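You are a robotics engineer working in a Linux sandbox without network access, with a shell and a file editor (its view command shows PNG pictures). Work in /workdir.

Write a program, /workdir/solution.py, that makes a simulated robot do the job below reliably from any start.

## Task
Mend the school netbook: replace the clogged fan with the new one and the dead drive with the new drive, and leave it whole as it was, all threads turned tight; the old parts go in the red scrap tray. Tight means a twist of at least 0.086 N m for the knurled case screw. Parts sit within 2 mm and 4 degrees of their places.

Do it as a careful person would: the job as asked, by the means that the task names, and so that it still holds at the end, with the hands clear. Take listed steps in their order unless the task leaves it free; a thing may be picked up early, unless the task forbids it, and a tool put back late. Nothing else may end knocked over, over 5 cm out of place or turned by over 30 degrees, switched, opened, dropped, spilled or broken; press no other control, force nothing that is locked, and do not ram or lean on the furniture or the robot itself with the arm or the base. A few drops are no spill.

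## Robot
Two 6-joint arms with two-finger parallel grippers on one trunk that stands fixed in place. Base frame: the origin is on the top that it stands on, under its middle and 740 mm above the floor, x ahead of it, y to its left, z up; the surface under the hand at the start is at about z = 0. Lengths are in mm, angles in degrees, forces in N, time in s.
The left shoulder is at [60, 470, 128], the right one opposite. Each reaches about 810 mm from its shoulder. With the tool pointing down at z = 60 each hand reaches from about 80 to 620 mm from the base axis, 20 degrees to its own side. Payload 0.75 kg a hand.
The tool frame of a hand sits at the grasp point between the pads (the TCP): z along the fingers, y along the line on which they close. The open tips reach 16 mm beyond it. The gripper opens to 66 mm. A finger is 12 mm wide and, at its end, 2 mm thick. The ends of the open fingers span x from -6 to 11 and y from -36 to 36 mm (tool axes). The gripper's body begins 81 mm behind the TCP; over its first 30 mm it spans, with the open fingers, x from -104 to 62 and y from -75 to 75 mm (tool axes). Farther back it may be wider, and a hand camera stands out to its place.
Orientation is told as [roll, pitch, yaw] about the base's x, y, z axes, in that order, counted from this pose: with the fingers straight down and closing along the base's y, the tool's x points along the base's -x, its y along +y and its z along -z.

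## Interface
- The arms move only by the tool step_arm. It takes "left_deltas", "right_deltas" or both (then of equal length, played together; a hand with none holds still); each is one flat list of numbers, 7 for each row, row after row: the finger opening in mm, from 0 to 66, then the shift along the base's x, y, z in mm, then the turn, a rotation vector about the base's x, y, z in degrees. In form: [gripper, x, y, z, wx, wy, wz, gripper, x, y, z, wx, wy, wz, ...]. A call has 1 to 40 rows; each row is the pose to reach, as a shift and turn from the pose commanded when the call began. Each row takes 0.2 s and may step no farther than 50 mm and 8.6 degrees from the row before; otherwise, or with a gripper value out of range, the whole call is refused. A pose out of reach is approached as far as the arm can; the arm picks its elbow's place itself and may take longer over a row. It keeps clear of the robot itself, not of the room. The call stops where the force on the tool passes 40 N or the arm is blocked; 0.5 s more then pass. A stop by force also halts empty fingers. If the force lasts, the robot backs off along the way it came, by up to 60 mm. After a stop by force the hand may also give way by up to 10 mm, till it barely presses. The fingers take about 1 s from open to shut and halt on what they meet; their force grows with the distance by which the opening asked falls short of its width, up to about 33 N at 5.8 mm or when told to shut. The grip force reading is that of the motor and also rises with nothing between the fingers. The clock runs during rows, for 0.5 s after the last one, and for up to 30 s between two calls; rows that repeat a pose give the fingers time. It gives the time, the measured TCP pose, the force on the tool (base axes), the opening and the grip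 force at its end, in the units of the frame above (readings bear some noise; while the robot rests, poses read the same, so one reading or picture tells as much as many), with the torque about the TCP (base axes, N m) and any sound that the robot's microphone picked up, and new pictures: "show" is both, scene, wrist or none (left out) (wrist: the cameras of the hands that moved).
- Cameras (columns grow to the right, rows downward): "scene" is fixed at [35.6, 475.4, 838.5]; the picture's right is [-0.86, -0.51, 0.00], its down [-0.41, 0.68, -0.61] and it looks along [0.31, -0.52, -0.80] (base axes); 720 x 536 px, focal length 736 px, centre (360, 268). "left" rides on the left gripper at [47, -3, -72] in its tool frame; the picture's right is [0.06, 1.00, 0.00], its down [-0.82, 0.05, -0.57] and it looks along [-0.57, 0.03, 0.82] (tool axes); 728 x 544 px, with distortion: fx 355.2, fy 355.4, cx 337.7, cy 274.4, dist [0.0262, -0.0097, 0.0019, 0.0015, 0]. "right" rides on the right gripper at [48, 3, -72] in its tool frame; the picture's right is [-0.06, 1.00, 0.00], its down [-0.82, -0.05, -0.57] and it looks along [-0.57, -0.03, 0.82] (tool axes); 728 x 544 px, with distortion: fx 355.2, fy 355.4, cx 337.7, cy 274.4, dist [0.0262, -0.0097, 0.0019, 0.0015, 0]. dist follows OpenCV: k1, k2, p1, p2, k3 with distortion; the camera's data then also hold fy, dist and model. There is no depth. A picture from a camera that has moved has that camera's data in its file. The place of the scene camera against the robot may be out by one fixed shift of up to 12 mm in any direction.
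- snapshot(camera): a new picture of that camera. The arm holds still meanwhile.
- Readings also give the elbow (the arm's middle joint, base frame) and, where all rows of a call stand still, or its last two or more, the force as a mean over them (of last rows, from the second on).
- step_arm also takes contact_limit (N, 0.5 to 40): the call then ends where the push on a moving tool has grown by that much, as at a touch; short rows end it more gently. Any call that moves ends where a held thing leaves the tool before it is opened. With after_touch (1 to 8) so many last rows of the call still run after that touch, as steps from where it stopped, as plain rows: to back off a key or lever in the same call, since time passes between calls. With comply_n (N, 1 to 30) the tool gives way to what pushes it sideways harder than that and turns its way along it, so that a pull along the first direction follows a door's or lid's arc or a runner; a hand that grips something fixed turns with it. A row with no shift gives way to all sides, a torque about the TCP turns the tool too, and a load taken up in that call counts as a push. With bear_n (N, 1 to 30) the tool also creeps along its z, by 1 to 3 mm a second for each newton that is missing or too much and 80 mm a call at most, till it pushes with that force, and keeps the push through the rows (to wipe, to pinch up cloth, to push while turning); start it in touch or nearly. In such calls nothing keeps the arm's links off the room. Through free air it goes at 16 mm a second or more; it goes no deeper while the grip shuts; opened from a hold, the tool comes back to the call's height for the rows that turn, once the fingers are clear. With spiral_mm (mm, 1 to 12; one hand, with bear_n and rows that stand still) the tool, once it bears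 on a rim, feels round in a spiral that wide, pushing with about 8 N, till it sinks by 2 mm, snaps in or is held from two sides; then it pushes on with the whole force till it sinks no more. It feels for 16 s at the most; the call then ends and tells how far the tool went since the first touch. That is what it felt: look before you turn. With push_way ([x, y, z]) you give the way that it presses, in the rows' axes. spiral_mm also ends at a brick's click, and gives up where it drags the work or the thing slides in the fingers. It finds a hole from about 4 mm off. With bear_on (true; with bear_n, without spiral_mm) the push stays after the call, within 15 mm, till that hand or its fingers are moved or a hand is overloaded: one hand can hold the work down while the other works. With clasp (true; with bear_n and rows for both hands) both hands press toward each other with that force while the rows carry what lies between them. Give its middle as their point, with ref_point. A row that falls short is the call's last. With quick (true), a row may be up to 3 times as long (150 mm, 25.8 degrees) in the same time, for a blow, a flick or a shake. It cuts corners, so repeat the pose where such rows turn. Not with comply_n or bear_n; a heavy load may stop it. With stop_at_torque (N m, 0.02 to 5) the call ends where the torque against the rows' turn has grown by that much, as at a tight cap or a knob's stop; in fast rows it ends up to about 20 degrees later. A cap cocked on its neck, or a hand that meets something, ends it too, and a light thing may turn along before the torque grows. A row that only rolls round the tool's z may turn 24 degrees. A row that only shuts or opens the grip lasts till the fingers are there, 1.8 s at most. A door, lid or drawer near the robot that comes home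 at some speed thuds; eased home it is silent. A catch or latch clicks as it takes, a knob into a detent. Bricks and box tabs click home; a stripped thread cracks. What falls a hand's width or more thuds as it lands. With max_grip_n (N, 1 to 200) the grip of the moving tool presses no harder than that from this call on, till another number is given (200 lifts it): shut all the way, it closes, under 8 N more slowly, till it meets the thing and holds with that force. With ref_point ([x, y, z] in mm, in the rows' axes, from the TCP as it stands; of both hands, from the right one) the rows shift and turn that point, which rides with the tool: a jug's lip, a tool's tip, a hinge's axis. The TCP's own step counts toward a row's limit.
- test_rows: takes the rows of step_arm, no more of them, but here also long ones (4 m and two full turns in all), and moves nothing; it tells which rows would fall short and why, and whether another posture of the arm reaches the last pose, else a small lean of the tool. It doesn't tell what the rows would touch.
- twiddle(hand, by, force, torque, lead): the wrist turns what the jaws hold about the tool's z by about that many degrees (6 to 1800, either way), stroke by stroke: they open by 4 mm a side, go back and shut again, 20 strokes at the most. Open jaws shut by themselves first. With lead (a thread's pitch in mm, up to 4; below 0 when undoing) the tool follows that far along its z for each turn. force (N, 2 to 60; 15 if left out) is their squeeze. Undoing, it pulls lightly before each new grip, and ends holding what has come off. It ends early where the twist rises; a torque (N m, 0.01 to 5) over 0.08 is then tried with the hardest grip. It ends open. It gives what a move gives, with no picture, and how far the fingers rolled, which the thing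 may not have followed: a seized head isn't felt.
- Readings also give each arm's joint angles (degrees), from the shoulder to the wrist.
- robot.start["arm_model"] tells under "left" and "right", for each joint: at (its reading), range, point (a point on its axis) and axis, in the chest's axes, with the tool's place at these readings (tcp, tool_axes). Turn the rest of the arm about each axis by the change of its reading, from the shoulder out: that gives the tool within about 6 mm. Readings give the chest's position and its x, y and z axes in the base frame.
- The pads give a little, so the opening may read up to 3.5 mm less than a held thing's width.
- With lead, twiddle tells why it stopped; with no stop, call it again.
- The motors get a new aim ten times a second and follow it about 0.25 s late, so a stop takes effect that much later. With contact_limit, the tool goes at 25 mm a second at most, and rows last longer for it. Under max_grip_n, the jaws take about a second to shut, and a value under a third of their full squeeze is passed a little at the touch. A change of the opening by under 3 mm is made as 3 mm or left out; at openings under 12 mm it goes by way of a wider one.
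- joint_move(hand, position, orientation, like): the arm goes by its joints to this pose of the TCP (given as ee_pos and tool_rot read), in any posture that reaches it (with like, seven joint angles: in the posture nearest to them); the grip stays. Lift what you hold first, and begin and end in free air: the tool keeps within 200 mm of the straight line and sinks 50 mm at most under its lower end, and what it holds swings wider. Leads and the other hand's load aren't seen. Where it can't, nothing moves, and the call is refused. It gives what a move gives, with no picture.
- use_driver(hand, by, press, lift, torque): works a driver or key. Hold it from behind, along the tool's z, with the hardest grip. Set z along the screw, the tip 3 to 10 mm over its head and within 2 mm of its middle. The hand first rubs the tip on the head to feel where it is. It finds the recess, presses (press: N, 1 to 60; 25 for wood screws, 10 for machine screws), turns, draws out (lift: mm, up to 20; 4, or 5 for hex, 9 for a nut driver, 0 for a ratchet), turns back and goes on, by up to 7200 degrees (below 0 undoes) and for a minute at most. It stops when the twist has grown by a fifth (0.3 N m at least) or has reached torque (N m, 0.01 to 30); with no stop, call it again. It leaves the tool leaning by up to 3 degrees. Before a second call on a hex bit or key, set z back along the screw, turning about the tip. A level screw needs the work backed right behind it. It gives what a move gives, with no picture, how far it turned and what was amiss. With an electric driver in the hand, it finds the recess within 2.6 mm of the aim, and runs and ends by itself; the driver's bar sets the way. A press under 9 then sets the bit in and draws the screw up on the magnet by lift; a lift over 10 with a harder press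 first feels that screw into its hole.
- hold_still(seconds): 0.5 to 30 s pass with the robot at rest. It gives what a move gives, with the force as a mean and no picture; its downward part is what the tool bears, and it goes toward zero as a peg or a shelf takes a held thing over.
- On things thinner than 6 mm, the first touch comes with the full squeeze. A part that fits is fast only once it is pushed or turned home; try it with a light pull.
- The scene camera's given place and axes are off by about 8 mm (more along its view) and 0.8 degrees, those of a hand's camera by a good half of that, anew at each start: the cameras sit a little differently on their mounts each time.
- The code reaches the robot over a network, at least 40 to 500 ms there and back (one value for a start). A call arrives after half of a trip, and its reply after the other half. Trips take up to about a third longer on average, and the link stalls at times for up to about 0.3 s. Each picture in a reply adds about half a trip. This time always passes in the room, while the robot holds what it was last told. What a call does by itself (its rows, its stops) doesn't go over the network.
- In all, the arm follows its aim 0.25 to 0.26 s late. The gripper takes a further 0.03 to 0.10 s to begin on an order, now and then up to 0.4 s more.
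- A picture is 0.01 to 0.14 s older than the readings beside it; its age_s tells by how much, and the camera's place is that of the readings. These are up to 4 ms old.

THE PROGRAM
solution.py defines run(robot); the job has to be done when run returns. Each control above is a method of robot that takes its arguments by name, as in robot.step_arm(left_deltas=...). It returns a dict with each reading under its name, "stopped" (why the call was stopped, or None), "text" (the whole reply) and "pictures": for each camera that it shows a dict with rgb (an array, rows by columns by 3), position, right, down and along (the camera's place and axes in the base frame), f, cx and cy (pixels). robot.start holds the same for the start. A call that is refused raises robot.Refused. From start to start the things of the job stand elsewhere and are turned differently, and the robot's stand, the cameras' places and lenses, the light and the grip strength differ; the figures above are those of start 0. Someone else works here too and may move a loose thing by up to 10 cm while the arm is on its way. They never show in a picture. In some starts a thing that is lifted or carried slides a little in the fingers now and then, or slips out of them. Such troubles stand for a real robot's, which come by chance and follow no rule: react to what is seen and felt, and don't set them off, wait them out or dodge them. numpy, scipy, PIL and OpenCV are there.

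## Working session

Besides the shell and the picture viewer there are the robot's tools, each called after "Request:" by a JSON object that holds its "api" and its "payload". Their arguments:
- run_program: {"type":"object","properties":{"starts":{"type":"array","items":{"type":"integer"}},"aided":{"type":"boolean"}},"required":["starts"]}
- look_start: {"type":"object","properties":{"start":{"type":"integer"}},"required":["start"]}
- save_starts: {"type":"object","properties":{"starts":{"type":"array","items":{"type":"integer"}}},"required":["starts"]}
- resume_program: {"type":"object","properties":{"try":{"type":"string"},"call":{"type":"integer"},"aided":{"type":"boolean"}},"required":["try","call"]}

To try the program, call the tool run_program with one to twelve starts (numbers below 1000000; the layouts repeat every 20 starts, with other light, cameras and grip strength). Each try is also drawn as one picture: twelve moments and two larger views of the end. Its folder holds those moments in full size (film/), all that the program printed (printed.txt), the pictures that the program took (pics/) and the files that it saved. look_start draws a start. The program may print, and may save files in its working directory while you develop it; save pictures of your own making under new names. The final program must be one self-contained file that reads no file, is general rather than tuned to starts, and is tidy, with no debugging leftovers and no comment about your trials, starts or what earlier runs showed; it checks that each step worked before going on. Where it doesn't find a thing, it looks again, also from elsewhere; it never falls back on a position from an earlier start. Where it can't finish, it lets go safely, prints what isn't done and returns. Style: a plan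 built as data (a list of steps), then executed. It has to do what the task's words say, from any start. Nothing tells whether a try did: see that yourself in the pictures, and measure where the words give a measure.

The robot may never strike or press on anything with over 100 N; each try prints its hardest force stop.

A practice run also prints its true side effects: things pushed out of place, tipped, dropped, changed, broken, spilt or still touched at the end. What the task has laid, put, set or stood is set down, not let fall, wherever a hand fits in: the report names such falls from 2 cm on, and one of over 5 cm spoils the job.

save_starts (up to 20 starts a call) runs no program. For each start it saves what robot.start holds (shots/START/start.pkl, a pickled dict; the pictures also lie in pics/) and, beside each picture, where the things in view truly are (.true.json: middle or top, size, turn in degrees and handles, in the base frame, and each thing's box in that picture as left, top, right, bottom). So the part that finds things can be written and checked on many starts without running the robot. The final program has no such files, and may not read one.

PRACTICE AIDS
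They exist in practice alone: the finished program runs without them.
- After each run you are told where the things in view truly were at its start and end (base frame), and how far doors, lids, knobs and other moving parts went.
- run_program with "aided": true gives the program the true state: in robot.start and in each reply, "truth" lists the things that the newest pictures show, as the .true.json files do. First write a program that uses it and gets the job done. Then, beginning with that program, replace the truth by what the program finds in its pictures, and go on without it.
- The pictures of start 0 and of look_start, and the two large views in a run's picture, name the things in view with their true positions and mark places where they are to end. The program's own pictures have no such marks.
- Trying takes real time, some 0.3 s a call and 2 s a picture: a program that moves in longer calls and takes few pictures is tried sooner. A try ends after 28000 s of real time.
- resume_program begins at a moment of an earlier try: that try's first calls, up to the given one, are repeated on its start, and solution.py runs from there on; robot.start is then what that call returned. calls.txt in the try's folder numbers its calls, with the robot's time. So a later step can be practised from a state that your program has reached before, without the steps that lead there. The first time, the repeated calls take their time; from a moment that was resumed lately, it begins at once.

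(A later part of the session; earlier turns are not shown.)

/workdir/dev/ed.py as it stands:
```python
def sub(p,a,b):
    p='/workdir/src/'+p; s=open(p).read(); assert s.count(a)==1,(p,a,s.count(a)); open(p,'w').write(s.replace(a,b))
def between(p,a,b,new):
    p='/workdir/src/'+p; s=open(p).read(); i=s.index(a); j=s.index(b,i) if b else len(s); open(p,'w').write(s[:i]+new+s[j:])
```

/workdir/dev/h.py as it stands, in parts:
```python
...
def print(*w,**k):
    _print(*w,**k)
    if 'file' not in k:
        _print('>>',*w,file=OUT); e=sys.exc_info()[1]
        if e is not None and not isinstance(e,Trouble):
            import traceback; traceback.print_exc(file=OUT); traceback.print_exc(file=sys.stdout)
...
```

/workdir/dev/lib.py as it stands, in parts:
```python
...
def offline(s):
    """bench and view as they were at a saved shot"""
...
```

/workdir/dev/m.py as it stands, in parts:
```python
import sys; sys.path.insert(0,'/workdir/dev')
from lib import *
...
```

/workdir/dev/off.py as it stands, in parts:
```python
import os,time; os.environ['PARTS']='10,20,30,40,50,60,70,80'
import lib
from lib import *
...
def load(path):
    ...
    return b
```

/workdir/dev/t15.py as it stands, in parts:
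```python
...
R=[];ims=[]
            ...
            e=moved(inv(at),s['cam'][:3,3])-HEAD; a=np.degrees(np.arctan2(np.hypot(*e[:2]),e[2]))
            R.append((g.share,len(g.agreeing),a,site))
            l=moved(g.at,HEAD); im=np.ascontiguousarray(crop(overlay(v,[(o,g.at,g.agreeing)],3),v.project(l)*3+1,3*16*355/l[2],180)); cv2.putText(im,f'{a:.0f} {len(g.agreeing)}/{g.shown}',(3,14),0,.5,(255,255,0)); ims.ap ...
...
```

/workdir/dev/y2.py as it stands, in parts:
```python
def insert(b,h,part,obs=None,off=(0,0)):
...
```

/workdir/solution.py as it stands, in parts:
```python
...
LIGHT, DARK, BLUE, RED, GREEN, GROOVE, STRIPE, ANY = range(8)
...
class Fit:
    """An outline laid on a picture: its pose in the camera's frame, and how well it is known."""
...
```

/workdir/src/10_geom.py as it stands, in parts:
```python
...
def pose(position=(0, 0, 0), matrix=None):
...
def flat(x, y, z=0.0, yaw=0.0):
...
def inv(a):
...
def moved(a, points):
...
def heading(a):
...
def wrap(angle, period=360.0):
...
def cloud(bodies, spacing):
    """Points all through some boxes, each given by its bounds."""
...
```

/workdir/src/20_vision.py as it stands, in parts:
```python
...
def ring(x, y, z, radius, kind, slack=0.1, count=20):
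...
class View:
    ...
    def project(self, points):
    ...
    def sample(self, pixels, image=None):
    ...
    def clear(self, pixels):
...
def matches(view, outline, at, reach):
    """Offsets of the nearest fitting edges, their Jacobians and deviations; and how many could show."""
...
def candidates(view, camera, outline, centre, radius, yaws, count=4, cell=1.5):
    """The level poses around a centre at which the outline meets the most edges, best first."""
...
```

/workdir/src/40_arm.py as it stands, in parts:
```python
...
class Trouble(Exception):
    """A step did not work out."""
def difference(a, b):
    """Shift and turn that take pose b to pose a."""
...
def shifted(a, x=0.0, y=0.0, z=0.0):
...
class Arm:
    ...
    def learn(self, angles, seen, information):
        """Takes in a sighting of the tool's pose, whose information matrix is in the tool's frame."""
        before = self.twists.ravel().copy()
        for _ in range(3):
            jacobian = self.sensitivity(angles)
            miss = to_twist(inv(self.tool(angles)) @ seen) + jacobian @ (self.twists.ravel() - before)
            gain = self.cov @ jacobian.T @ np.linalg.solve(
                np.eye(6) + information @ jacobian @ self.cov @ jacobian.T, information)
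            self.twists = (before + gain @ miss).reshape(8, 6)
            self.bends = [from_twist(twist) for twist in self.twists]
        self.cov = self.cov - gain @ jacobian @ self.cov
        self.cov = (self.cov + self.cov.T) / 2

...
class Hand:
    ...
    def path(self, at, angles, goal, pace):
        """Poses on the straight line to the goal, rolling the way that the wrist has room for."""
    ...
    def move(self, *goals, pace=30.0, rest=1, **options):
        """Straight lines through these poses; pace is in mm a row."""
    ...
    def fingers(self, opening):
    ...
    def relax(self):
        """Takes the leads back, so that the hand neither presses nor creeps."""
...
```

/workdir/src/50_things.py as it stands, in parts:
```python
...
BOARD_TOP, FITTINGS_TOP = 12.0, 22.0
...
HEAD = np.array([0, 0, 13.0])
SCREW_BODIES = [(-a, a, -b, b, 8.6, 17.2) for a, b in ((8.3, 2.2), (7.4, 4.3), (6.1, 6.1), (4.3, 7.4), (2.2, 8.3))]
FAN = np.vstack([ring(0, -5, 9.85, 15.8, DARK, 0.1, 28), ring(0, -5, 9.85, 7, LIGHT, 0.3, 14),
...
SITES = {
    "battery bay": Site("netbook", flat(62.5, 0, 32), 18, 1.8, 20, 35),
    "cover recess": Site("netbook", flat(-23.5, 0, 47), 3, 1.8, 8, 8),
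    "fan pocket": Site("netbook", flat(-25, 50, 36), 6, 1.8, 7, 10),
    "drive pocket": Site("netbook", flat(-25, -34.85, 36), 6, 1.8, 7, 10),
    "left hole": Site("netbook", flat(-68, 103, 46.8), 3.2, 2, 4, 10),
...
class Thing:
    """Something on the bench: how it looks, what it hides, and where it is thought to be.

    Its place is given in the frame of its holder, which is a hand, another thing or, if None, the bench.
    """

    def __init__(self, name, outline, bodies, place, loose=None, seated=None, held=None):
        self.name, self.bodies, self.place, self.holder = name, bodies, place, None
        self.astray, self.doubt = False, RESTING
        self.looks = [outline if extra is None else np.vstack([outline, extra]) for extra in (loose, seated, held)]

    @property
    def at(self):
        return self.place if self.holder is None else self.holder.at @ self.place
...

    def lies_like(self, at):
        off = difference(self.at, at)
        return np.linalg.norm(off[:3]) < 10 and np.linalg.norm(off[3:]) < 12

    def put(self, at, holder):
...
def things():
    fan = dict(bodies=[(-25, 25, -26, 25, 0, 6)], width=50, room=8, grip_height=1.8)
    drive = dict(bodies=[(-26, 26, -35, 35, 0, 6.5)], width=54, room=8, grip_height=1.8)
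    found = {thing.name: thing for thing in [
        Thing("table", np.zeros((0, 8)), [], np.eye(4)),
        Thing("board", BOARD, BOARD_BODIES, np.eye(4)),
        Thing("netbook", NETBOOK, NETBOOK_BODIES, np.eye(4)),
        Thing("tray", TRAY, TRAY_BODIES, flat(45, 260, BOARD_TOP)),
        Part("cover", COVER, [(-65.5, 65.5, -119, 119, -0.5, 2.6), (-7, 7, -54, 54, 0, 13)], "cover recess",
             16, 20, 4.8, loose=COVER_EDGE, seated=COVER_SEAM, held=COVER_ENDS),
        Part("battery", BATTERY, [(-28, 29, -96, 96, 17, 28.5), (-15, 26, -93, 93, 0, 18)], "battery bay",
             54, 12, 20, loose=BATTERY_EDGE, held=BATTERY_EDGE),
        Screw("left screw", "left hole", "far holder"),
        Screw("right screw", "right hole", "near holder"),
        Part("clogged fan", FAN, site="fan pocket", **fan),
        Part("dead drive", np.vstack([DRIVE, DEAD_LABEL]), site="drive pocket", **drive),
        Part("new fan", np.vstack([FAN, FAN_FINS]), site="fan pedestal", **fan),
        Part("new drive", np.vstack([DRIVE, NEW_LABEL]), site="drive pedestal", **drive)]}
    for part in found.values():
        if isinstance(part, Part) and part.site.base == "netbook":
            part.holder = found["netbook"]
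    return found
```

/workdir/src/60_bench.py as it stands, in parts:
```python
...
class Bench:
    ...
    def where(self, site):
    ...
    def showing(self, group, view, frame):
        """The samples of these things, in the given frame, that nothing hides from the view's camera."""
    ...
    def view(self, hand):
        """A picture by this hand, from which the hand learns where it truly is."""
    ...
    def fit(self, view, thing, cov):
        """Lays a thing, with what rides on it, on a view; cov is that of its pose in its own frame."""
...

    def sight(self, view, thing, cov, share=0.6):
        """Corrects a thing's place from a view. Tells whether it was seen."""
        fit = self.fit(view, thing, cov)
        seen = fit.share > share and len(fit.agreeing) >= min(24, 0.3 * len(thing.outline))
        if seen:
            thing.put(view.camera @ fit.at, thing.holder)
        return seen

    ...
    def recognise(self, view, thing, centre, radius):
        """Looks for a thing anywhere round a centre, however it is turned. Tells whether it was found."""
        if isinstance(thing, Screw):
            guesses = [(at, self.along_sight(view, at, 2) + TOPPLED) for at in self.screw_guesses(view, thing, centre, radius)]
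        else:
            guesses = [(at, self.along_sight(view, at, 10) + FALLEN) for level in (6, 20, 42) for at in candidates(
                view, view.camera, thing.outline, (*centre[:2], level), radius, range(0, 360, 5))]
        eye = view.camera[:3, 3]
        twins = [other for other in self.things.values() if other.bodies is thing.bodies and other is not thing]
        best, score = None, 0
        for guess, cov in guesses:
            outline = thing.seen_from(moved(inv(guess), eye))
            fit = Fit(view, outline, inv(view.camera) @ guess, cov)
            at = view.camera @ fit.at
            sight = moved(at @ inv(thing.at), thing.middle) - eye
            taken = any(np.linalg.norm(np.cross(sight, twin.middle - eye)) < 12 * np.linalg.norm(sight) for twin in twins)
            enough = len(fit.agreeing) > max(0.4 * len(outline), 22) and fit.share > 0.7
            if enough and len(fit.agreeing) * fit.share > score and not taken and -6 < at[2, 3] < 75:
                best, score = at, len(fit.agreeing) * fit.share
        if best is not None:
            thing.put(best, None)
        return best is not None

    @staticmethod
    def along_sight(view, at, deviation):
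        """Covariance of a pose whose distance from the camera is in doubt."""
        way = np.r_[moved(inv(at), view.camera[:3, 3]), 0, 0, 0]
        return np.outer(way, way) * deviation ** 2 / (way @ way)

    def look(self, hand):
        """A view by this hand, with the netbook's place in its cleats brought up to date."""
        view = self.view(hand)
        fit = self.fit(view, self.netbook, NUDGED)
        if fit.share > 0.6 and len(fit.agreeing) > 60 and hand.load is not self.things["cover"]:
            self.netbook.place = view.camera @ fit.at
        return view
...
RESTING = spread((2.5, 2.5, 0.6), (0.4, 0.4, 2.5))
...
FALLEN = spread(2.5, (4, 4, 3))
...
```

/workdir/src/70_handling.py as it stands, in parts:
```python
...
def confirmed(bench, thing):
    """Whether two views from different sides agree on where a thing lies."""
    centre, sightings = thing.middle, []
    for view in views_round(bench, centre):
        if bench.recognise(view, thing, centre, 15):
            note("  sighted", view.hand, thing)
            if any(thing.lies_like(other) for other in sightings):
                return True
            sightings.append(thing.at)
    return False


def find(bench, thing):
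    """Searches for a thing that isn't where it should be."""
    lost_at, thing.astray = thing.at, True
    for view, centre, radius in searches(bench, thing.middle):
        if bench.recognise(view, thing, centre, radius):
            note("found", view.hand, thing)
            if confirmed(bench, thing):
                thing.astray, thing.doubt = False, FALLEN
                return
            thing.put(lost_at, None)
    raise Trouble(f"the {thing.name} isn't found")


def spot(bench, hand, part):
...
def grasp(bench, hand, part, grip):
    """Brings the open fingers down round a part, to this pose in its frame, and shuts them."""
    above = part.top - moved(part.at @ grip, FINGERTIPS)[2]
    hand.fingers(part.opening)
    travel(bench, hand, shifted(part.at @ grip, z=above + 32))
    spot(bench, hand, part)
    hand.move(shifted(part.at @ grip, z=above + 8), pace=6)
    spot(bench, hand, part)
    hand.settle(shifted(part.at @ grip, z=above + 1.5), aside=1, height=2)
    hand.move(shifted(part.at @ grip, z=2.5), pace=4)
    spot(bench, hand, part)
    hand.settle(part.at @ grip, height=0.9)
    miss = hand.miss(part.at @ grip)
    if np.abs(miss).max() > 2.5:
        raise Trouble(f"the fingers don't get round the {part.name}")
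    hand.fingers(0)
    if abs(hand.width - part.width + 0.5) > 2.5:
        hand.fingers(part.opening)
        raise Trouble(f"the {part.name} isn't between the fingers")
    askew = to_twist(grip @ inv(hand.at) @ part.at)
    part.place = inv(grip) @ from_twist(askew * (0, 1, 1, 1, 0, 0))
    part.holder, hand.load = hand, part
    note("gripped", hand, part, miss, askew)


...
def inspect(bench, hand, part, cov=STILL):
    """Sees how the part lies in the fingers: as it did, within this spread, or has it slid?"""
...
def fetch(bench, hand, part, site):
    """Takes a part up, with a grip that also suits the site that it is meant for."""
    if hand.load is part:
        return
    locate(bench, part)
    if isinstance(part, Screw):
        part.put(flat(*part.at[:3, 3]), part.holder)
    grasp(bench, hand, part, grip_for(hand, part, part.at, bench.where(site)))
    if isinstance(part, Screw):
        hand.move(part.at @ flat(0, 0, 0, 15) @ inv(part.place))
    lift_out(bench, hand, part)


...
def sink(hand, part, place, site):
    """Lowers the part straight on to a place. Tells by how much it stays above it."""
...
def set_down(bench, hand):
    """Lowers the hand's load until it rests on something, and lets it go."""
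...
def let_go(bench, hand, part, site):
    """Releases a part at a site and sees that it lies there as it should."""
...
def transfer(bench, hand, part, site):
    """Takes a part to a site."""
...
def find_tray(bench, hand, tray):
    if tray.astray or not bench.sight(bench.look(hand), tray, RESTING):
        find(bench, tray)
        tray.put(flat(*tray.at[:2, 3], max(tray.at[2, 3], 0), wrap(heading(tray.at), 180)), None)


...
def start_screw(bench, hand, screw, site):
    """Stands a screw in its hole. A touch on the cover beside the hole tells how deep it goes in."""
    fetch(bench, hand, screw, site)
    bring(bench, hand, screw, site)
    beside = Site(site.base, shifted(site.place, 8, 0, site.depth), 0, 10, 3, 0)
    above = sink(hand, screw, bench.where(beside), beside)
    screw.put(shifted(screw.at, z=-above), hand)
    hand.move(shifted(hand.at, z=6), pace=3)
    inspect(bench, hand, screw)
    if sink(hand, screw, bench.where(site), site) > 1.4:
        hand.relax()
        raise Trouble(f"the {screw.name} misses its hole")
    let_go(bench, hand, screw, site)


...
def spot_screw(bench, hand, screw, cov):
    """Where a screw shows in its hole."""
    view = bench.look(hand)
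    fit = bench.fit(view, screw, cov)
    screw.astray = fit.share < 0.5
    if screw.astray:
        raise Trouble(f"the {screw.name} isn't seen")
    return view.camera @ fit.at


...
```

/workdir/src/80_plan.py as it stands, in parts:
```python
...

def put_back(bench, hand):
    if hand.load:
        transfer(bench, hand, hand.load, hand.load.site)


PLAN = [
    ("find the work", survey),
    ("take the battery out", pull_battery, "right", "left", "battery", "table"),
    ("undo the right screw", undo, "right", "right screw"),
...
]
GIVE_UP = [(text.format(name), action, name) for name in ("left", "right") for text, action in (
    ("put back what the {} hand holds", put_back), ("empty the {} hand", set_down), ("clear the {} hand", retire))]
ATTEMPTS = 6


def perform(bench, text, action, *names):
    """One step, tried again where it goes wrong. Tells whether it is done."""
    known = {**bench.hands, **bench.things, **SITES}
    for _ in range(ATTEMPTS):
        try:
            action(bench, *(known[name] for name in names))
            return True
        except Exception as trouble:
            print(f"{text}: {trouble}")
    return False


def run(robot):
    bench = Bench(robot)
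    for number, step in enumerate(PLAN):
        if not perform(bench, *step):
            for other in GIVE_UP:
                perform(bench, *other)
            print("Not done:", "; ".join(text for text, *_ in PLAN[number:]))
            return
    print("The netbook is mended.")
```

View /workdir/v/a.png

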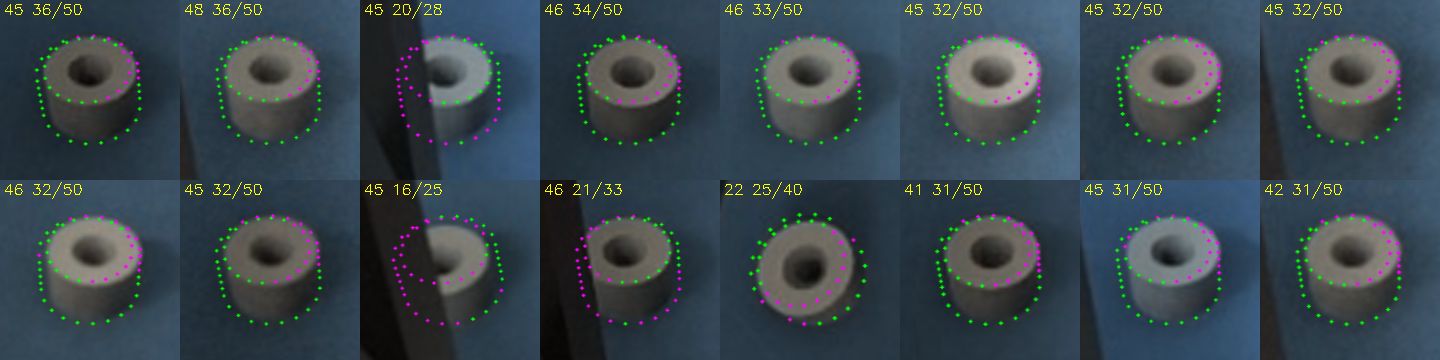

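```bash
cd /workdir; cat > /tmp/e.py <<'E'
import sys; sys.path.insert(0,'/workdir/dev')
from ed import *
sub('50_things.py',"""    def lies_like(self, at):
        off =""","""    def matches(self, view, fit):
        \"\"\"Whether a fit of the thing's outline shows the thing.\"\"\"
        return fit.share > 0.6 and len(fit.agreeing) >= min(24, 0.5 * len(self.outline))

    def lies_like(self, at):
        off =""")
sub('50_things.py',"""    def lies_like(self, at):
        return np.linalg""","""    def matches(self, view, fit):
        \"\"\"An empty holder has much the same outline, but no plain cap.\"\"\"
        eye = inv(fit.at)[:3, 3] - HEAD
        cap = view.sample(view.project(moved(fit.at, CAP))[None]).mean(-1)
        plain = cap.min() > 0.7 * cap.max() or eye[2] < 0.45 * np.linalg.norm(eye)
        return plain and fit.share > 0.5 and len(fit.agreeing) > 15

    def lies_like(self, at):
        return np.linalg""")
sub('50_things.py',"SCREW_BODIES = ","CAP = cloud([(-3, 3, -3, 3, 18.3, 18.3)], 2)\nSCREW_BODIES = ")
sub('60_bench.py',"""    def sight(self, view, thing, cov, share=0.6):""","""    def sight(self, view, thing, cov):""")
sub('60_bench.py',"""seen = fit.share > share and len(fit.agreeing) >= min(24, 0.3 * len(thing.outline))""","seen = thing.matches(view, fit)")
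sub('60_bench.py',"and fit.share > 0.7\n","and fit.share > 0.7 and thing.matches(view, fit)\n")
sub('70_handling.py',"screw.astray = fit.share < 0.5","screw.astray = not screw.matches(view, fit)")
E
python3 /tmp/e.py
sed -i 's/R.append((g.share,len(g.agreeing),a,site))/cap=v.sample(v.project(moved(g.at,CAP))[None]).mean(-1); R.append((g.share*t.matches(v,g),len(g.agreeing),a,site))/' dev/t15.py; python3 dev/t15.py
cat > dev/t16.py <<'E'
from off import *
D=pickle.load(open('/tmp/screwviews.pkl','rb')); R=[]
for run,i,name,a,z,h,s in D:
    b,v=offline(s); t=b.things[name]; o=b.showing([t],v,t.at)
    if len(o)<15: continue
    g=Fit(v,o,inv(v.camera)@t.at,RESTING)
    if g.shown<15: continue
    cap=v.sample(v.project(moved(g.at,CAP))[None]).mean(-1); R.append(cap.min()/cap.max())
    if not t.matches(v,g): print(run,i,name,round(a),h,g.share,len(g.agreeing),R[-1])
print(np.percentile(R,[0,1,5,50]))
E
python3 dev/t16.py
```

```text
340 [(np.float64(0.0), 26, 22, 'near holder'), (np.float64(0.0), 27, 46, 'near holder'), (np.float64(0.0), 26, 41, 'near holder'), (np.float64(0.0), 29, 46, 'near holder'), (0.0, 6, 55, 'far holder'), (0.0, 6, 48, 'near holder'), (0.0, 5, 58, 'far holder'), (np.float64(0.0), 28, 47, 'near holder'), (0.0, 4, 56, 'far holder'), (0.0, 11, 55, 'right hole'), (np.float64(0.0), 9, 59, 'right hole'), (np.float64(0.0), 7, 64, 'right hole'), (0.0, 5, 46, 'left hole'), (0.0, 5, 54, 'left hole'), (0.0, 11, 58, 'left hole'), (np.float64(0.0), 5, 56, 'left hole')]
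029_start7 15 right screw 27 netbook 0.84 42 0.64499944
029_start7 16 right screw 26 netbook 0.82 41 0.6640612
029_start7 18 right screw 26 netbook 0.86 43 0.64042366
029_start7 19 right screw 26 netbook 0.92 46 0.62350184
029_start7 21 right screw 27 netbook 0.86 43 0.65984315
029_start7 38 left screw 26 left 0.8461538461538461 22 0.5640381
029_start7 39 left screw 26 left 0.9230769230769231 24 0.66234255
029_start8 14 right screw 25 netbook 1.0 50 0.6395392
029_start8 15 right screw 29 netbook 0.84 42 0.6626171
029_start8 16 right screw 29 netbook 0.84 42 0.6589119
029_start8 17 right screw 30 netbook 0.9 45 0.6674004
029_start8 18 right screw 29 netbook 0.9 45 0.6362816
029_start8 19 right screw 29 netbook 0.88 44 0.629022
029_start8 20 right screw 29 netbook 0.9 45 0.6317207
029_start8 21 right screw 29 netbook 0.92 46 0.6883879
029_start8 22 right screw 30 netbook 0.88 44 0.67969215
029_start8 25 left screw 27 netbook 1.0 50 0.6388389
029_start8 26 left screw 31 netbook 0.88 44 0.6119125
029_start8 27 left screw 29 netbook 0.88 44 0.6242016
029_start8 30 left screw 30 netbook 0.92 46 0.6142075
029_start8 31 left screw 30 netbook 0.92 46 0.65382576
029_start8 32 left screw 30 netbook 0.92 46 0.6146014
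029_start8 34 left screw 25 netbook 0.98 49 0.62622917
029_start8 37 left screw 27 netbook 0.98 49 0.6704196
029_start8 38 left screw 29 left 0.8076923076923077 21 0.69454676
029_start8 39 left screw 28 left 0.9615384615384616 25 0.51093566
029_start8 42 right screw 12 netbook 1.0 40 0.69480735
029_start8 44 right screw 13 left 0.92 23 0.53130937
029_start8 45 right screw 13 left 0.9230769230769231 24 0.65537995
029_start8 88 left screw 36 None 0.96 48 0.6413144
029_start8 90 left screw 36 None 0.9629629629629629 26 0.19532722
029_start8 90 right screw 13 left 0.96 24 0.6505742
029_start8 91 right screw 13 left 1.0 25 0.5344813
029_start8 92 right screw 13 left 0.92 23 0.54278857
029_start8 97 left screw 28 left 0.9230769230769231 24 0.49955922
029_start8 98 left screw 28 left 0.9230769230769231 24 0.53201175
029_start8 99 left screw 28 left 0.7407407407407407 20 0.533699
029_start8 102 left screw 26 netbook 0.96 48 0.61439985
029_start8 103 left screw 29 netbook 0.9 45 0.5445035
029_start8 104 left screw 31 netbook 0.82 41 0.56115913
029_start8 105 left screw 30 netbook 0.84 42 0.54827833
029_start8 106 left screw 31 netbook 0.88 44 0.61828125
029_start8 107 left screw 30 netbook 0.9 45 0.535214
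029_start8 108 left screw 30 netbook 0.9 45 0.533734
029_start8 109 left screw 30 netbook 0.84 42 0.5639308
029_start8 110 left screw 30 netbook 0.86 43 0.53231394
029_start8 111 left screw 30 netbook 0.84 42 0.57015115
029_start8 112 left screw 25 netbook 1.0 50 0.65599155
029_start12 15 right screw 29 netbook 0.88 44 0.6969754
029_start12 16 right screw 30 netbook 0.94 47 0.58959997
029_start12 19 right screw 29 netbook 0.88 44 0.5767922
029_start12 21 right screw 29 netbook 0.94 47 0.6414371
029_start12 22 right screw 29 netbook 0.96 48 0.6365329
029_start12 25 left screw 26 netbook 1.0 50 0.69922227
029_start12 37 left screw 27 netbook 1.0 50 0.6709788
029_start12 38 left screw 28 left 0.7407407407407407 20 0.6193964
029_start12 39 left screw 28 left 0.9615384615384616 25 0.59594625
029_start12 44 right screw 2 left 1.0 25 0.6818329
029_start12 93 left screw 31 None 0.98 49 0.5623721
029_start12 94 left screw 28 None 0.875 21 0.3435696
029_start12 101 left screw 28 left 0.9230769230769231 24 0.59844327
029_start12 102 left screw 27 left 0.9615384615384616 25 0.5918569
029_start12 103 left screw 27 left 0.7857142857142857 22 0.59820074
029_start12 106 left screw 25 netbook 1.0 50 0.69421905
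029_start12 107 left screw 28 netbook 0.92 46 0.5730091
029_start12 108 left screw 29 netbook 0.92 46 0.58371776
029_start12 109 left screw 29 netbook 0.92 46 0.5694505
029_start12 110 left screw 30 netbook 0.9 45 0.6019431
029_start12 111 left screw 29 netbook 0.96 48 0.56098086
029_start12 112 left screw 29 netbook 0.96 48 0.59922254
029_start12 113 left screw 29 netbook 0.9 45 0.563264
029_start12 114 left screw 29 netbook 0.92 46 0.5394249
029_start12 115 left screw 30 netbook 0.88 44 0.6043988
029_start13 19 right screw 30 netbook 0.8 40 0.6644506
029_start13 21 right screw 31 netbook 0.82 41 0.695419
029_start13 22 right screw 31 netbook 0.82 41 0.6605857
029_start13 38 left screw 27 left 0.8518518518518519 23 0.5700114
029_start13 39 left screw 27 left 0.8888888888888888 24 0.63528365
029_start13 90 left screw 27 None 1.0 31 0.5813098
029_start13 97 left screw 27 left 1.0 27 0.6360757
029_start13 98 left screw 27 left 1.0 27 0.6122005
029_start13 99 left screw 27 left 0.8214285714285714 23 0.6042428
029_start13 103 left screw 29 netbook 0.94 47 0.67486084
029_start13 104 left screw 29 netbook 0.94 47 0.652287
029_start13 105 left screw 29 netbook 0.9 45 0.660635
029_start13 106 left screw 28 netbook 0.96 48 0.6665519
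029_start13 107 left screw 29 netbook 0.98 49 0.66076046
029_start13 108 left screw 29 netbook 0.98 49 0.6718958
029_start13 109 left screw 29 netbook 0.96 48 0.68297565
029_start13 110 left screw 29 netbook 0.94 47 0.653133
029_start13 111 left screw 29 netbook 0.92 46 0.6551405
029_start14 16 right screw 30 netbook 0.86 43 0.66480345
029_start14 20 right screw 29 netbook 0.9 45 0.6922845
029_start14 37 left screw 29 netbook 0.94 47 0.6715414
029_start14 38 left screw 30 left 0.7777777777777778 21 0.6481063
029_start14 39 left screw 30 left 0.9259259259259259 25 0.63069755
029_start14 55 left screw 46 None 0.8636363636363636 19 0.15659924
029_start14 55 right screw 29 left 0.8076923076923077 21 0.6179524
029_start14 56 right screw 29 left 1.0 26 0.66464156
029_start16 15 right screw 30 netbook 0.82 41 0.6032182
029_start16 16 right screw 30 netbook 0.88 44 0.66310894
029_start16 17 right screw 31 netbook 0.9 45 0.6449962
029_start16 18 right screw 31 netbook 0.86 43 0.62811154
029_start16 19 right screw 30 netbook 0.86 43 0.62257993
029_start16 20 right screw 30 netbook 0.9 45 0.6306968
029_start16 21 right screw 30 netbook 0.88 44 0.64380264
029_start16 26 left screw 30 netbook 0.94 47 0.67331296
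029_start16 27 left screw 30 netbook 0.94 47 0.6964322
029_start16 28 left screw 29 netbook 0.98 49 0.67871445
029_start16 29 left screw 30 netbook 0.94 47 0.6834543
029_start16 30 left screw 30 netbook 0.92 46 0.68497103
029_start16 31 left screw 29 netbook 0.94 47 0.664053
029_start16 32 left screw 30 netbook 0.96 48 0.69173545
029_start16 33 left screw 30 netbook 0.94 47 0.6680373
029_start16 34 left screw 26 netbook 1.0 50 0.65769386
029_start16 37 left screw 29 netbook 0.9 45 0.685534
029_start16 39 left screw 30 netbook 0.94 47 0.6772529
029_start16 40 left screw 30 netbook 0.94 47 0.6763618
029_start16 41 left screw 31 netbook 0.92 46 0.67939425
029_start16 42 left screw 24 netbook 1.0 50 0.69492286
029_start16 45 left screw 28 netbook 0.98 49 0.61885303
029_start16 46 left screw 28 left 0.8214285714285714 23 0.642541
029_start16 47 left screw 28 left 0.8928571428571429 25 0.5812537
029_start16 52 right screw 0 left 1.0 25 0.6594369
029_start16 98 left screw 28 None 0.9310344827586207 27 0.6934749
029_start16 105 left screw 28 left 0.8571428571428571 24 0.5942859
029_start16 106 left screw 28 left 0.9285714285714286 26 0.58657736
029_start16 107 left screw 28 left 0.9629629629629629 26 0.57896554
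029_start16 108 left screw 28 left 1.0 28 0.5922497
029_start16 109 left screw 28 left 1.0 28 0.5930749
029_start16 110 left screw 28 left 1.0 28 0.59557456
029_start16 111 left screw 28 left 0.8333333333333334 20 0.57179433
029_start16 114 left screw 26 netbook 0.96 48 0.64703655
029_start16 115 left screw 29 netbook 0.94 47 0.56021
029_start16 116 left screw 30 netbook 0.86 43 0.6813911
029_start16 117 left screw 29 netbook 0.94 47 0.5522275
029_start16 118 left screw 29 netbook 0.92 46 0.58949155
029_start16 119 left screw 30 netbook 0.92 46 0.62948817
029_start16 120 left screw 29 netbook 0.9 45 0.56117976
029_start16 121 left screw 29 netbook 0.86 43 0.6449894
029_start16 122 left screw 29 netbook 0.92 46 0.5406386
029_start16 123 left screw 30 netbook 0.9 45 0.6625525
026_start1 15 right screw 29 netbook 0.84 42 0.6458912
026_start1 16 right screw 29 netbook 0.9 45 0.6450818
026_start1 17 right screw 29 netbook 0.9 45 0.64980835
026_start1 18 right screw 29 netbook 0.86 43 0.6240007
026_start1 19 right screw 29 netbook 0.86 43 0.6408254
026_start1 20 right screw 29 netbook 0.88 44 0.64333904
026_start1 22 right screw 29 netbook 0.88 44 0.6388522
026_start1 26 left screw 31 netbook 0.94 47 0.68696535
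026_start1 27 left screw 31 netbook 0.92 46 0.6838493
026_start1 30 left screw 31 netbook 0.9 45 0.6500206
026_start1 32 left screw 31 netbook 0.9 45 0.6699292
026_start1 33 left screw 31 netbook 0.92 46 0.6732434
026_start1 37 left screw 31 netbook 0.92 46 0.61416936
026_start1 42 right screw 19 netbook 1.0 40 0.6750673
026_start1 43 right screw 23 netbook 0.98 49 0.6039318
026_start1 44 right screw 21 left 0.9259259259259259 25 0.5644021
026_start1 45 right screw 21 left 0.8518518518518519 23 0.6356863
026_start1 90 left screw 41 None 0.9565217391304348 22 0.19460627
026_start1 90 right screw 21 left 1.0 26 0.6507742
026_start1 91 right screw 21 left 0.88 22 0.52574503
026_start1 92 right screw 21 left 1.0 26 0.53476775
026_start1 98 left screw 29 left 0.8846153846153846 23 0.56987745
026_start1 99 left screw 29 left 1.0 26 0.5800077
026_start1 102 left screw 28 netbook 0.94 47 0.63018394
026_start1 103 left screw 32 netbook 0.82 41 0.5851475
026_start1 104 left screw 31 netbook 0.88 44 0.5627778
026_start1 105 left screw 31 netbook 0.86 43 0.5566268
026_start1 107 left screw 32 netbook 0.82 41 0.5672618
026_start1 108 left screw 31 netbook 0.88 44 0.6726803
026_start1 109 left screw 31 netbook 0.9 45 0.5570739
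026_start1 110 left screw 31 netbook 0.88 44 0.51036185
026_start1 111 left screw 31 netbook 0.86 43 0.6067541
026_start3 15 right screw 28 netbook 0.84 42 0.64379895
026_start3 16 right screw 28 netbook 0.84 42 0.6735685
026_start3 17 right screw 28 netbook 0.94 47 0.64826584
026_start3 18 right screw 27 netbook 0.94 47 0.67488706
026_start3 20 right screw 27 netbook 0.92 46 0.61798596
026_start3 21 right screw 27 netbook 0.92 46 0.66247135
026_start3 22 right screw 28 netbook 0.9 45 0.6537029
026_start3 26 left screw 28 netbook 0.92 46 0.6855274
026_start3 37 left screw 27 netbook 1.0 50 0.62336755
026_start3 38 left screw 26 left 0.84 21 0.63059485
026_start3 39 left screw 26 left 0.9615384615384616 25 0.5930772
026_start3 44 right screw 3 left 1.0 25 0.63848907
026_start3 90 left screw 29 None 1.0 25 0.32338995
026_start3 91 right screw 3 left 1.0 22 0.69272816
026_start3 92 right screw 3 left 0.9545454545454546 21 0.68717235
026_start3 96 left screw 26 None 1.0 50 0.6832715
026_start3 97 left screw 27 left 0.8461538461538461 22 0.6550416
026_start3 98 left screw 26 left 0.8076923076923077 21 0.56408644
026_start3 99 left screw 26 left 0.7692307692307693 20 0.5669771
026_start3 102 left screw 24 netbook 0.98 49 0.6829083
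026_start3 103 left screw 28 netbook 0.92 46 0.59917086
026_start3 104 left screw 28 netbook 0.88 44 0.6559474
026_start3 106 left screw 28 netbook 0.86 43 0.6114656
026_start3 107 left screw 27 netbook 0.92 46 0.5799861
026_start3 108 left screw 27 netbook 0.98 49 0.5712493
026_start3 109 left screw 27 netbook 0.96 48 0.5505912
026_start3 110 left screw 28 netbook 0.96 48 0.60301214
026_start3 111 left screw 28 netbook 0.98 49 0.58212215
026_start3 112 left screw 28 netbook 0.92 46 0.58948
026_start10 16 right screw 30 netbook 0.86 43 0.67096984
026_start10 37 left screw 25 netbook 1.0 50 0.67108476
026_start10 38 left screw 25 left 0.88 22 0.5617314
026_start10 39 left screw 25 left 0.96 24 0.5916005
026_start10 44 right screw 4 left 0.9565217391304348 22 0.68120635
026_start10 90 left screw 24 None 1.0 25 0.33307114
026_start10 96 left screw 25 None 1.0 50 0.6842439
026_start10 97 left screw 25 left 0.92 23 0.6602727
026_start10 98 left screw 25 left 0.7692307692307693 20 0.6027489
026_start10 99 left screw 25 left 0.8461538461538461 22 0.60764873
026_start10 102 left screw 23 netbook 0.98 49 0.6638806
026_start10 103 left screw 27 netbook 0.92 46 0.63411385
026_start10 104 left screw 27 netbook 0.94 47 0.6437204
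026_start10 105 left screw 27 netbook 0.9 45 0.66722846
026_start10 106 left screw 27 netbook 0.98 49 0.6143265
026_start10 107 left screw 27 netbook 0.94 47 0.63197577
026_start10 108 left screw 26 netbook 0.92 46 0.62551516
026_start10 109 left screw 27 netbook 0.94 47 0.62661535
026_start10 110 left screw 27 netbook 0.9 45 0.59915537
026_start10 111 left screw 26 netbook 0.98 49 0.58594686
[0.16 0.51 0.56 0.84]
```

```bash
cd /workdir; cat > /tmp/e.py <<'E'
import sys; sys.path.insert(0,'/workdir/dev')
from ed import *
sub('50_things.py',"CAP = cloud([(-3, 3, -3, 3, 18.3, 18.3)], 2)\n","CAP = np.array([ring(0, 0, 18.3, radius, ANY)[:, :3] for radius in (1.2, 5.5)])\n")
sub('50_things.py',"""        cap = view.sample(view.project(moved(fit.at, CAP))[None]).mean(-1)
        plain = cap.min() > 0.7 * cap.max() or""","""        inner, outer = np.median(view.sample(view.project(moved(fit.at, CAP))).mean(-1), axis=1)
        plain = inner > 0.7 * outer or""")
sub('50_things.py',"but no plain cap.","but a dark bore in place of the cap.")
E
python3 /tmp/e.py
sed -i 's/cap=v.sample(v.project(moved(g.at,CAP))\[None\]).mean(-1); R.append((g.share\*t.matches(v,g),len(g.agreeing),a,site))/cap=np.median(v.sample(v.project(moved(g.at,CAP))).mean(-1),axis=1); R.append((float(cap[0]\/cap[1]*(g.share>.5)),len(g.agreeing),a,site))/' dev/t15.py; python3 dev/t15.py | cut -c1-300
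sed -i 's/cap=v.sample(v.project(moved(g.at,CAP))\[None\]).mean(-1); R.append(cap.min()\/cap.max())/cap=np.median(v.sample(v.project(moved(g.at,CAP))).mean(-1),axis=1); R.append(cap[0]\/cap[1])/' dev/t16.py; python3 dev/t16.py | tail -8
```

```text
340 [(1.1, 16, 45, 'near holder'), (1.05, 14, 44, 'near holder'), (0.91, 17, 45, 'near holder'), (0.82, 21, 46, 'near holder'), (0.74, 17, 45, 'near holder'), (0.68, 18, 45, 'near holder'), (0.61, 20, 45, 'near holder'), (0.6, 29, 48, 'near holder'), (0.6, 29, 46, 'near holder'), (0.59, 26, 48, 'nea
[0.9  0.94 0.97 1.01]
```

```bash
cd /workdir; cat > /tmp/e.py <<'E'
import sys; sys.path.insert(0,'/workdir/dev')
from ed import *
sub('50_things.py',"inner > 0.7 * outer","inner > 0.78 * outer")
sub('50_things.py',"        self.astray, self.doubt = False, RESTING\n","        self.astray, self.doubt, self.leads = False, RESTING, []\n")
sub('50_things.py',"""    def lies_like(self, at):
        off = difference(self.at, at)
""","""    @staticmethod
    def alike(a, b):
        \"\"\"Whether two sightings tell of the same pose.\"\"\"
        off = difference(a, b)
""")
sub('50_things.py',"""    def lies_like(self, at):
        return np.linalg.norm(moved(self.at, HEAD) - moved(at, HEAD)) < 6 and self.at[:3, 2] @ at[:3, 2] > 0.94
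""","""    @staticmethod
    def alike(a, b):
        return np.linalg.norm(moved(a, HEAD) - moved(b, HEAD)) < 6 and a[:3, 2] @ b[:3, 2] > 0.94
""")
sub('70_handling.py',"thing.lies_like(other)","thing.alike(thing.at, other)")
sub('70_handling.py',"""                thing.astray, thing.doubt = False, FALLEN
                return
            thing.put(lost_at, None)
""","""                thing.astray, thing.doubt = False, FALLEN
                thing.leads.append(thing.at)
                return
            thing.put(lost_at, None)
    thing.leads.clear()
""")
sub('70_handling.py','''"""Searches for a thing that isn't where it should be."""''','''"""Searches for a thing that isn't where it should be. Its leads are the finds that have not led to a grip."""''')
sub('70_handling.py',"""        hand.fingers(part.opening)
        raise Trouble(f"the {part.name} isn't between the fingers")
""","""        hand.fingers(part.opening)
        part.astray = True
        raise Trouble(f"the {part.name} isn't between the fingers")
""")
sub('70_handling.py',"    part.holder, hand.load = hand, part\n","    part.holder, part.leads, hand.load = hand, [], part\n")
sub('70_handling.py',"        part.put(flat(*part.at[:3, 3]), part.holder)\n","        part.put(flat(*part.at[:3, 3]), part.holder)\n        part.doubt = RESTING\n")
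sub('70_handling.py',"""    hand.move(shifted(hand.at, z=6), pace=3)
    inspect(bench, hand, screw)
    if sink(hand, screw, bench.where(site), site) > 1.4:
        hand.relax()
        raise Trouble(f"the {screw.name} misses its hole")
    let_go(bench, hand, screw, site)
""","""    for _ in range(3):
        hand.move(shifted(hand.at, z=6), pace=3)
        inspect(bench, hand, screw)
        if sink(hand, screw, bench.where(site), site) < 1.4:
            return let_go(bench, hand, screw, site)
    hand.relax()
    raise Trouble(f"the {screw.name} misses its hole")
""")
sub('60_bench.py',"""            enough = ""","""            taken |= sum(thing.alike(at, lead) for lead in thing.leads) > 1
            enough = """)
sub('60_bench.py',"""            guesses = [(at, self.along_sight(view, at, 10) + FALLEN) for level in (6, 20, 42) for at in candidates(
                view, view.camera, thing.outline, (*centre[:2], level), radius, range(0, 360, 5))]
""","""            yaws = heading(thing.at) + np.arange(-thing.period / 2, thing.period / 2, 5)
            guesses = [(at, self.along_sight(view, at, 10) + FALLEN) for level in (6, 20, 42)
                       for at in candidates(view, view.camera, thing.outline, (*centre[:2], level), radius, yaws)]
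""")
sub('50_things.py',"def __init__(self, name, outline, bodies, place, loose=None, seated=None, held=None):\n        self.name, self.bodies, self.place, self.holder = name, bodies, place, None\n",
 "def __init__(self, name, outline, bodies, place, period=360, loose=None, seated=None, held=None):\n        self.name, self.bodies, self.place, self.holder, self.period = name, bodies, place, None, period\n")
sub('50_things.py',"a hand, another thing or, if None, the bench.\n","a hand, another thing or, if None, the bench.\n    It looks the same when turned by its period. Its outline has extra lines when it is loose, seated or held.\n")
sub('50_things.py',"54, 12, 20, loose=","54, 12, 20, period=180, loose=")
sub('50_things.py',"flat(45, 260, BOARD_TOP))","flat(45, 260, BOARD_TOP), period=180)")
sub('70_handling.py',"wrap(heading(tray.at), 180)","heading(tray.at)")
sub('80_plan.py',"""def put_back(bench, hand):
    if hand.load:
        transfer(bench, hand, hand.load, hand.load.site)
""","""def put_back(bench, hand):
    \"\"\"Returns what a hand holds to where it lay before, or else sets it down.\"\"\"
    try:
        if hand.load:
            transfer(bench, hand, hand.load, hand.load.site)
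    finally:
        set_down(bench, hand)
""")
between('80_plan.py',"GIVE_UP = ","def run(",'''GIVE_UP = [
    ("empty the left hand", put_back, "left"),
    ("empty the right hand", put_back, "right"),
    ("take the hands away", stand_clear),
]
ATTEMPTS = 8


def perform(bench, text, action, *names):
    """One step, tried again where it goes wrong, every second time with a new grip. Tells whether it is done."""
    known = {**bench.hands, **bench.things, **SITES}
    for attempt in range(ATTEMPTS):
        try:
            for hand in bench.hands.values() if attempt in (2, 4, 6) else ():
                put_back(bench, hand)
            action(bench, *(known[name] for name in names))
            return True
        except Exception as trouble:
            print(f"{text}: {trouble}")
    return False


''')
E
python3 /tmp/e.py; ./mk.sh dev/none.py
```

```text
(no output)
```

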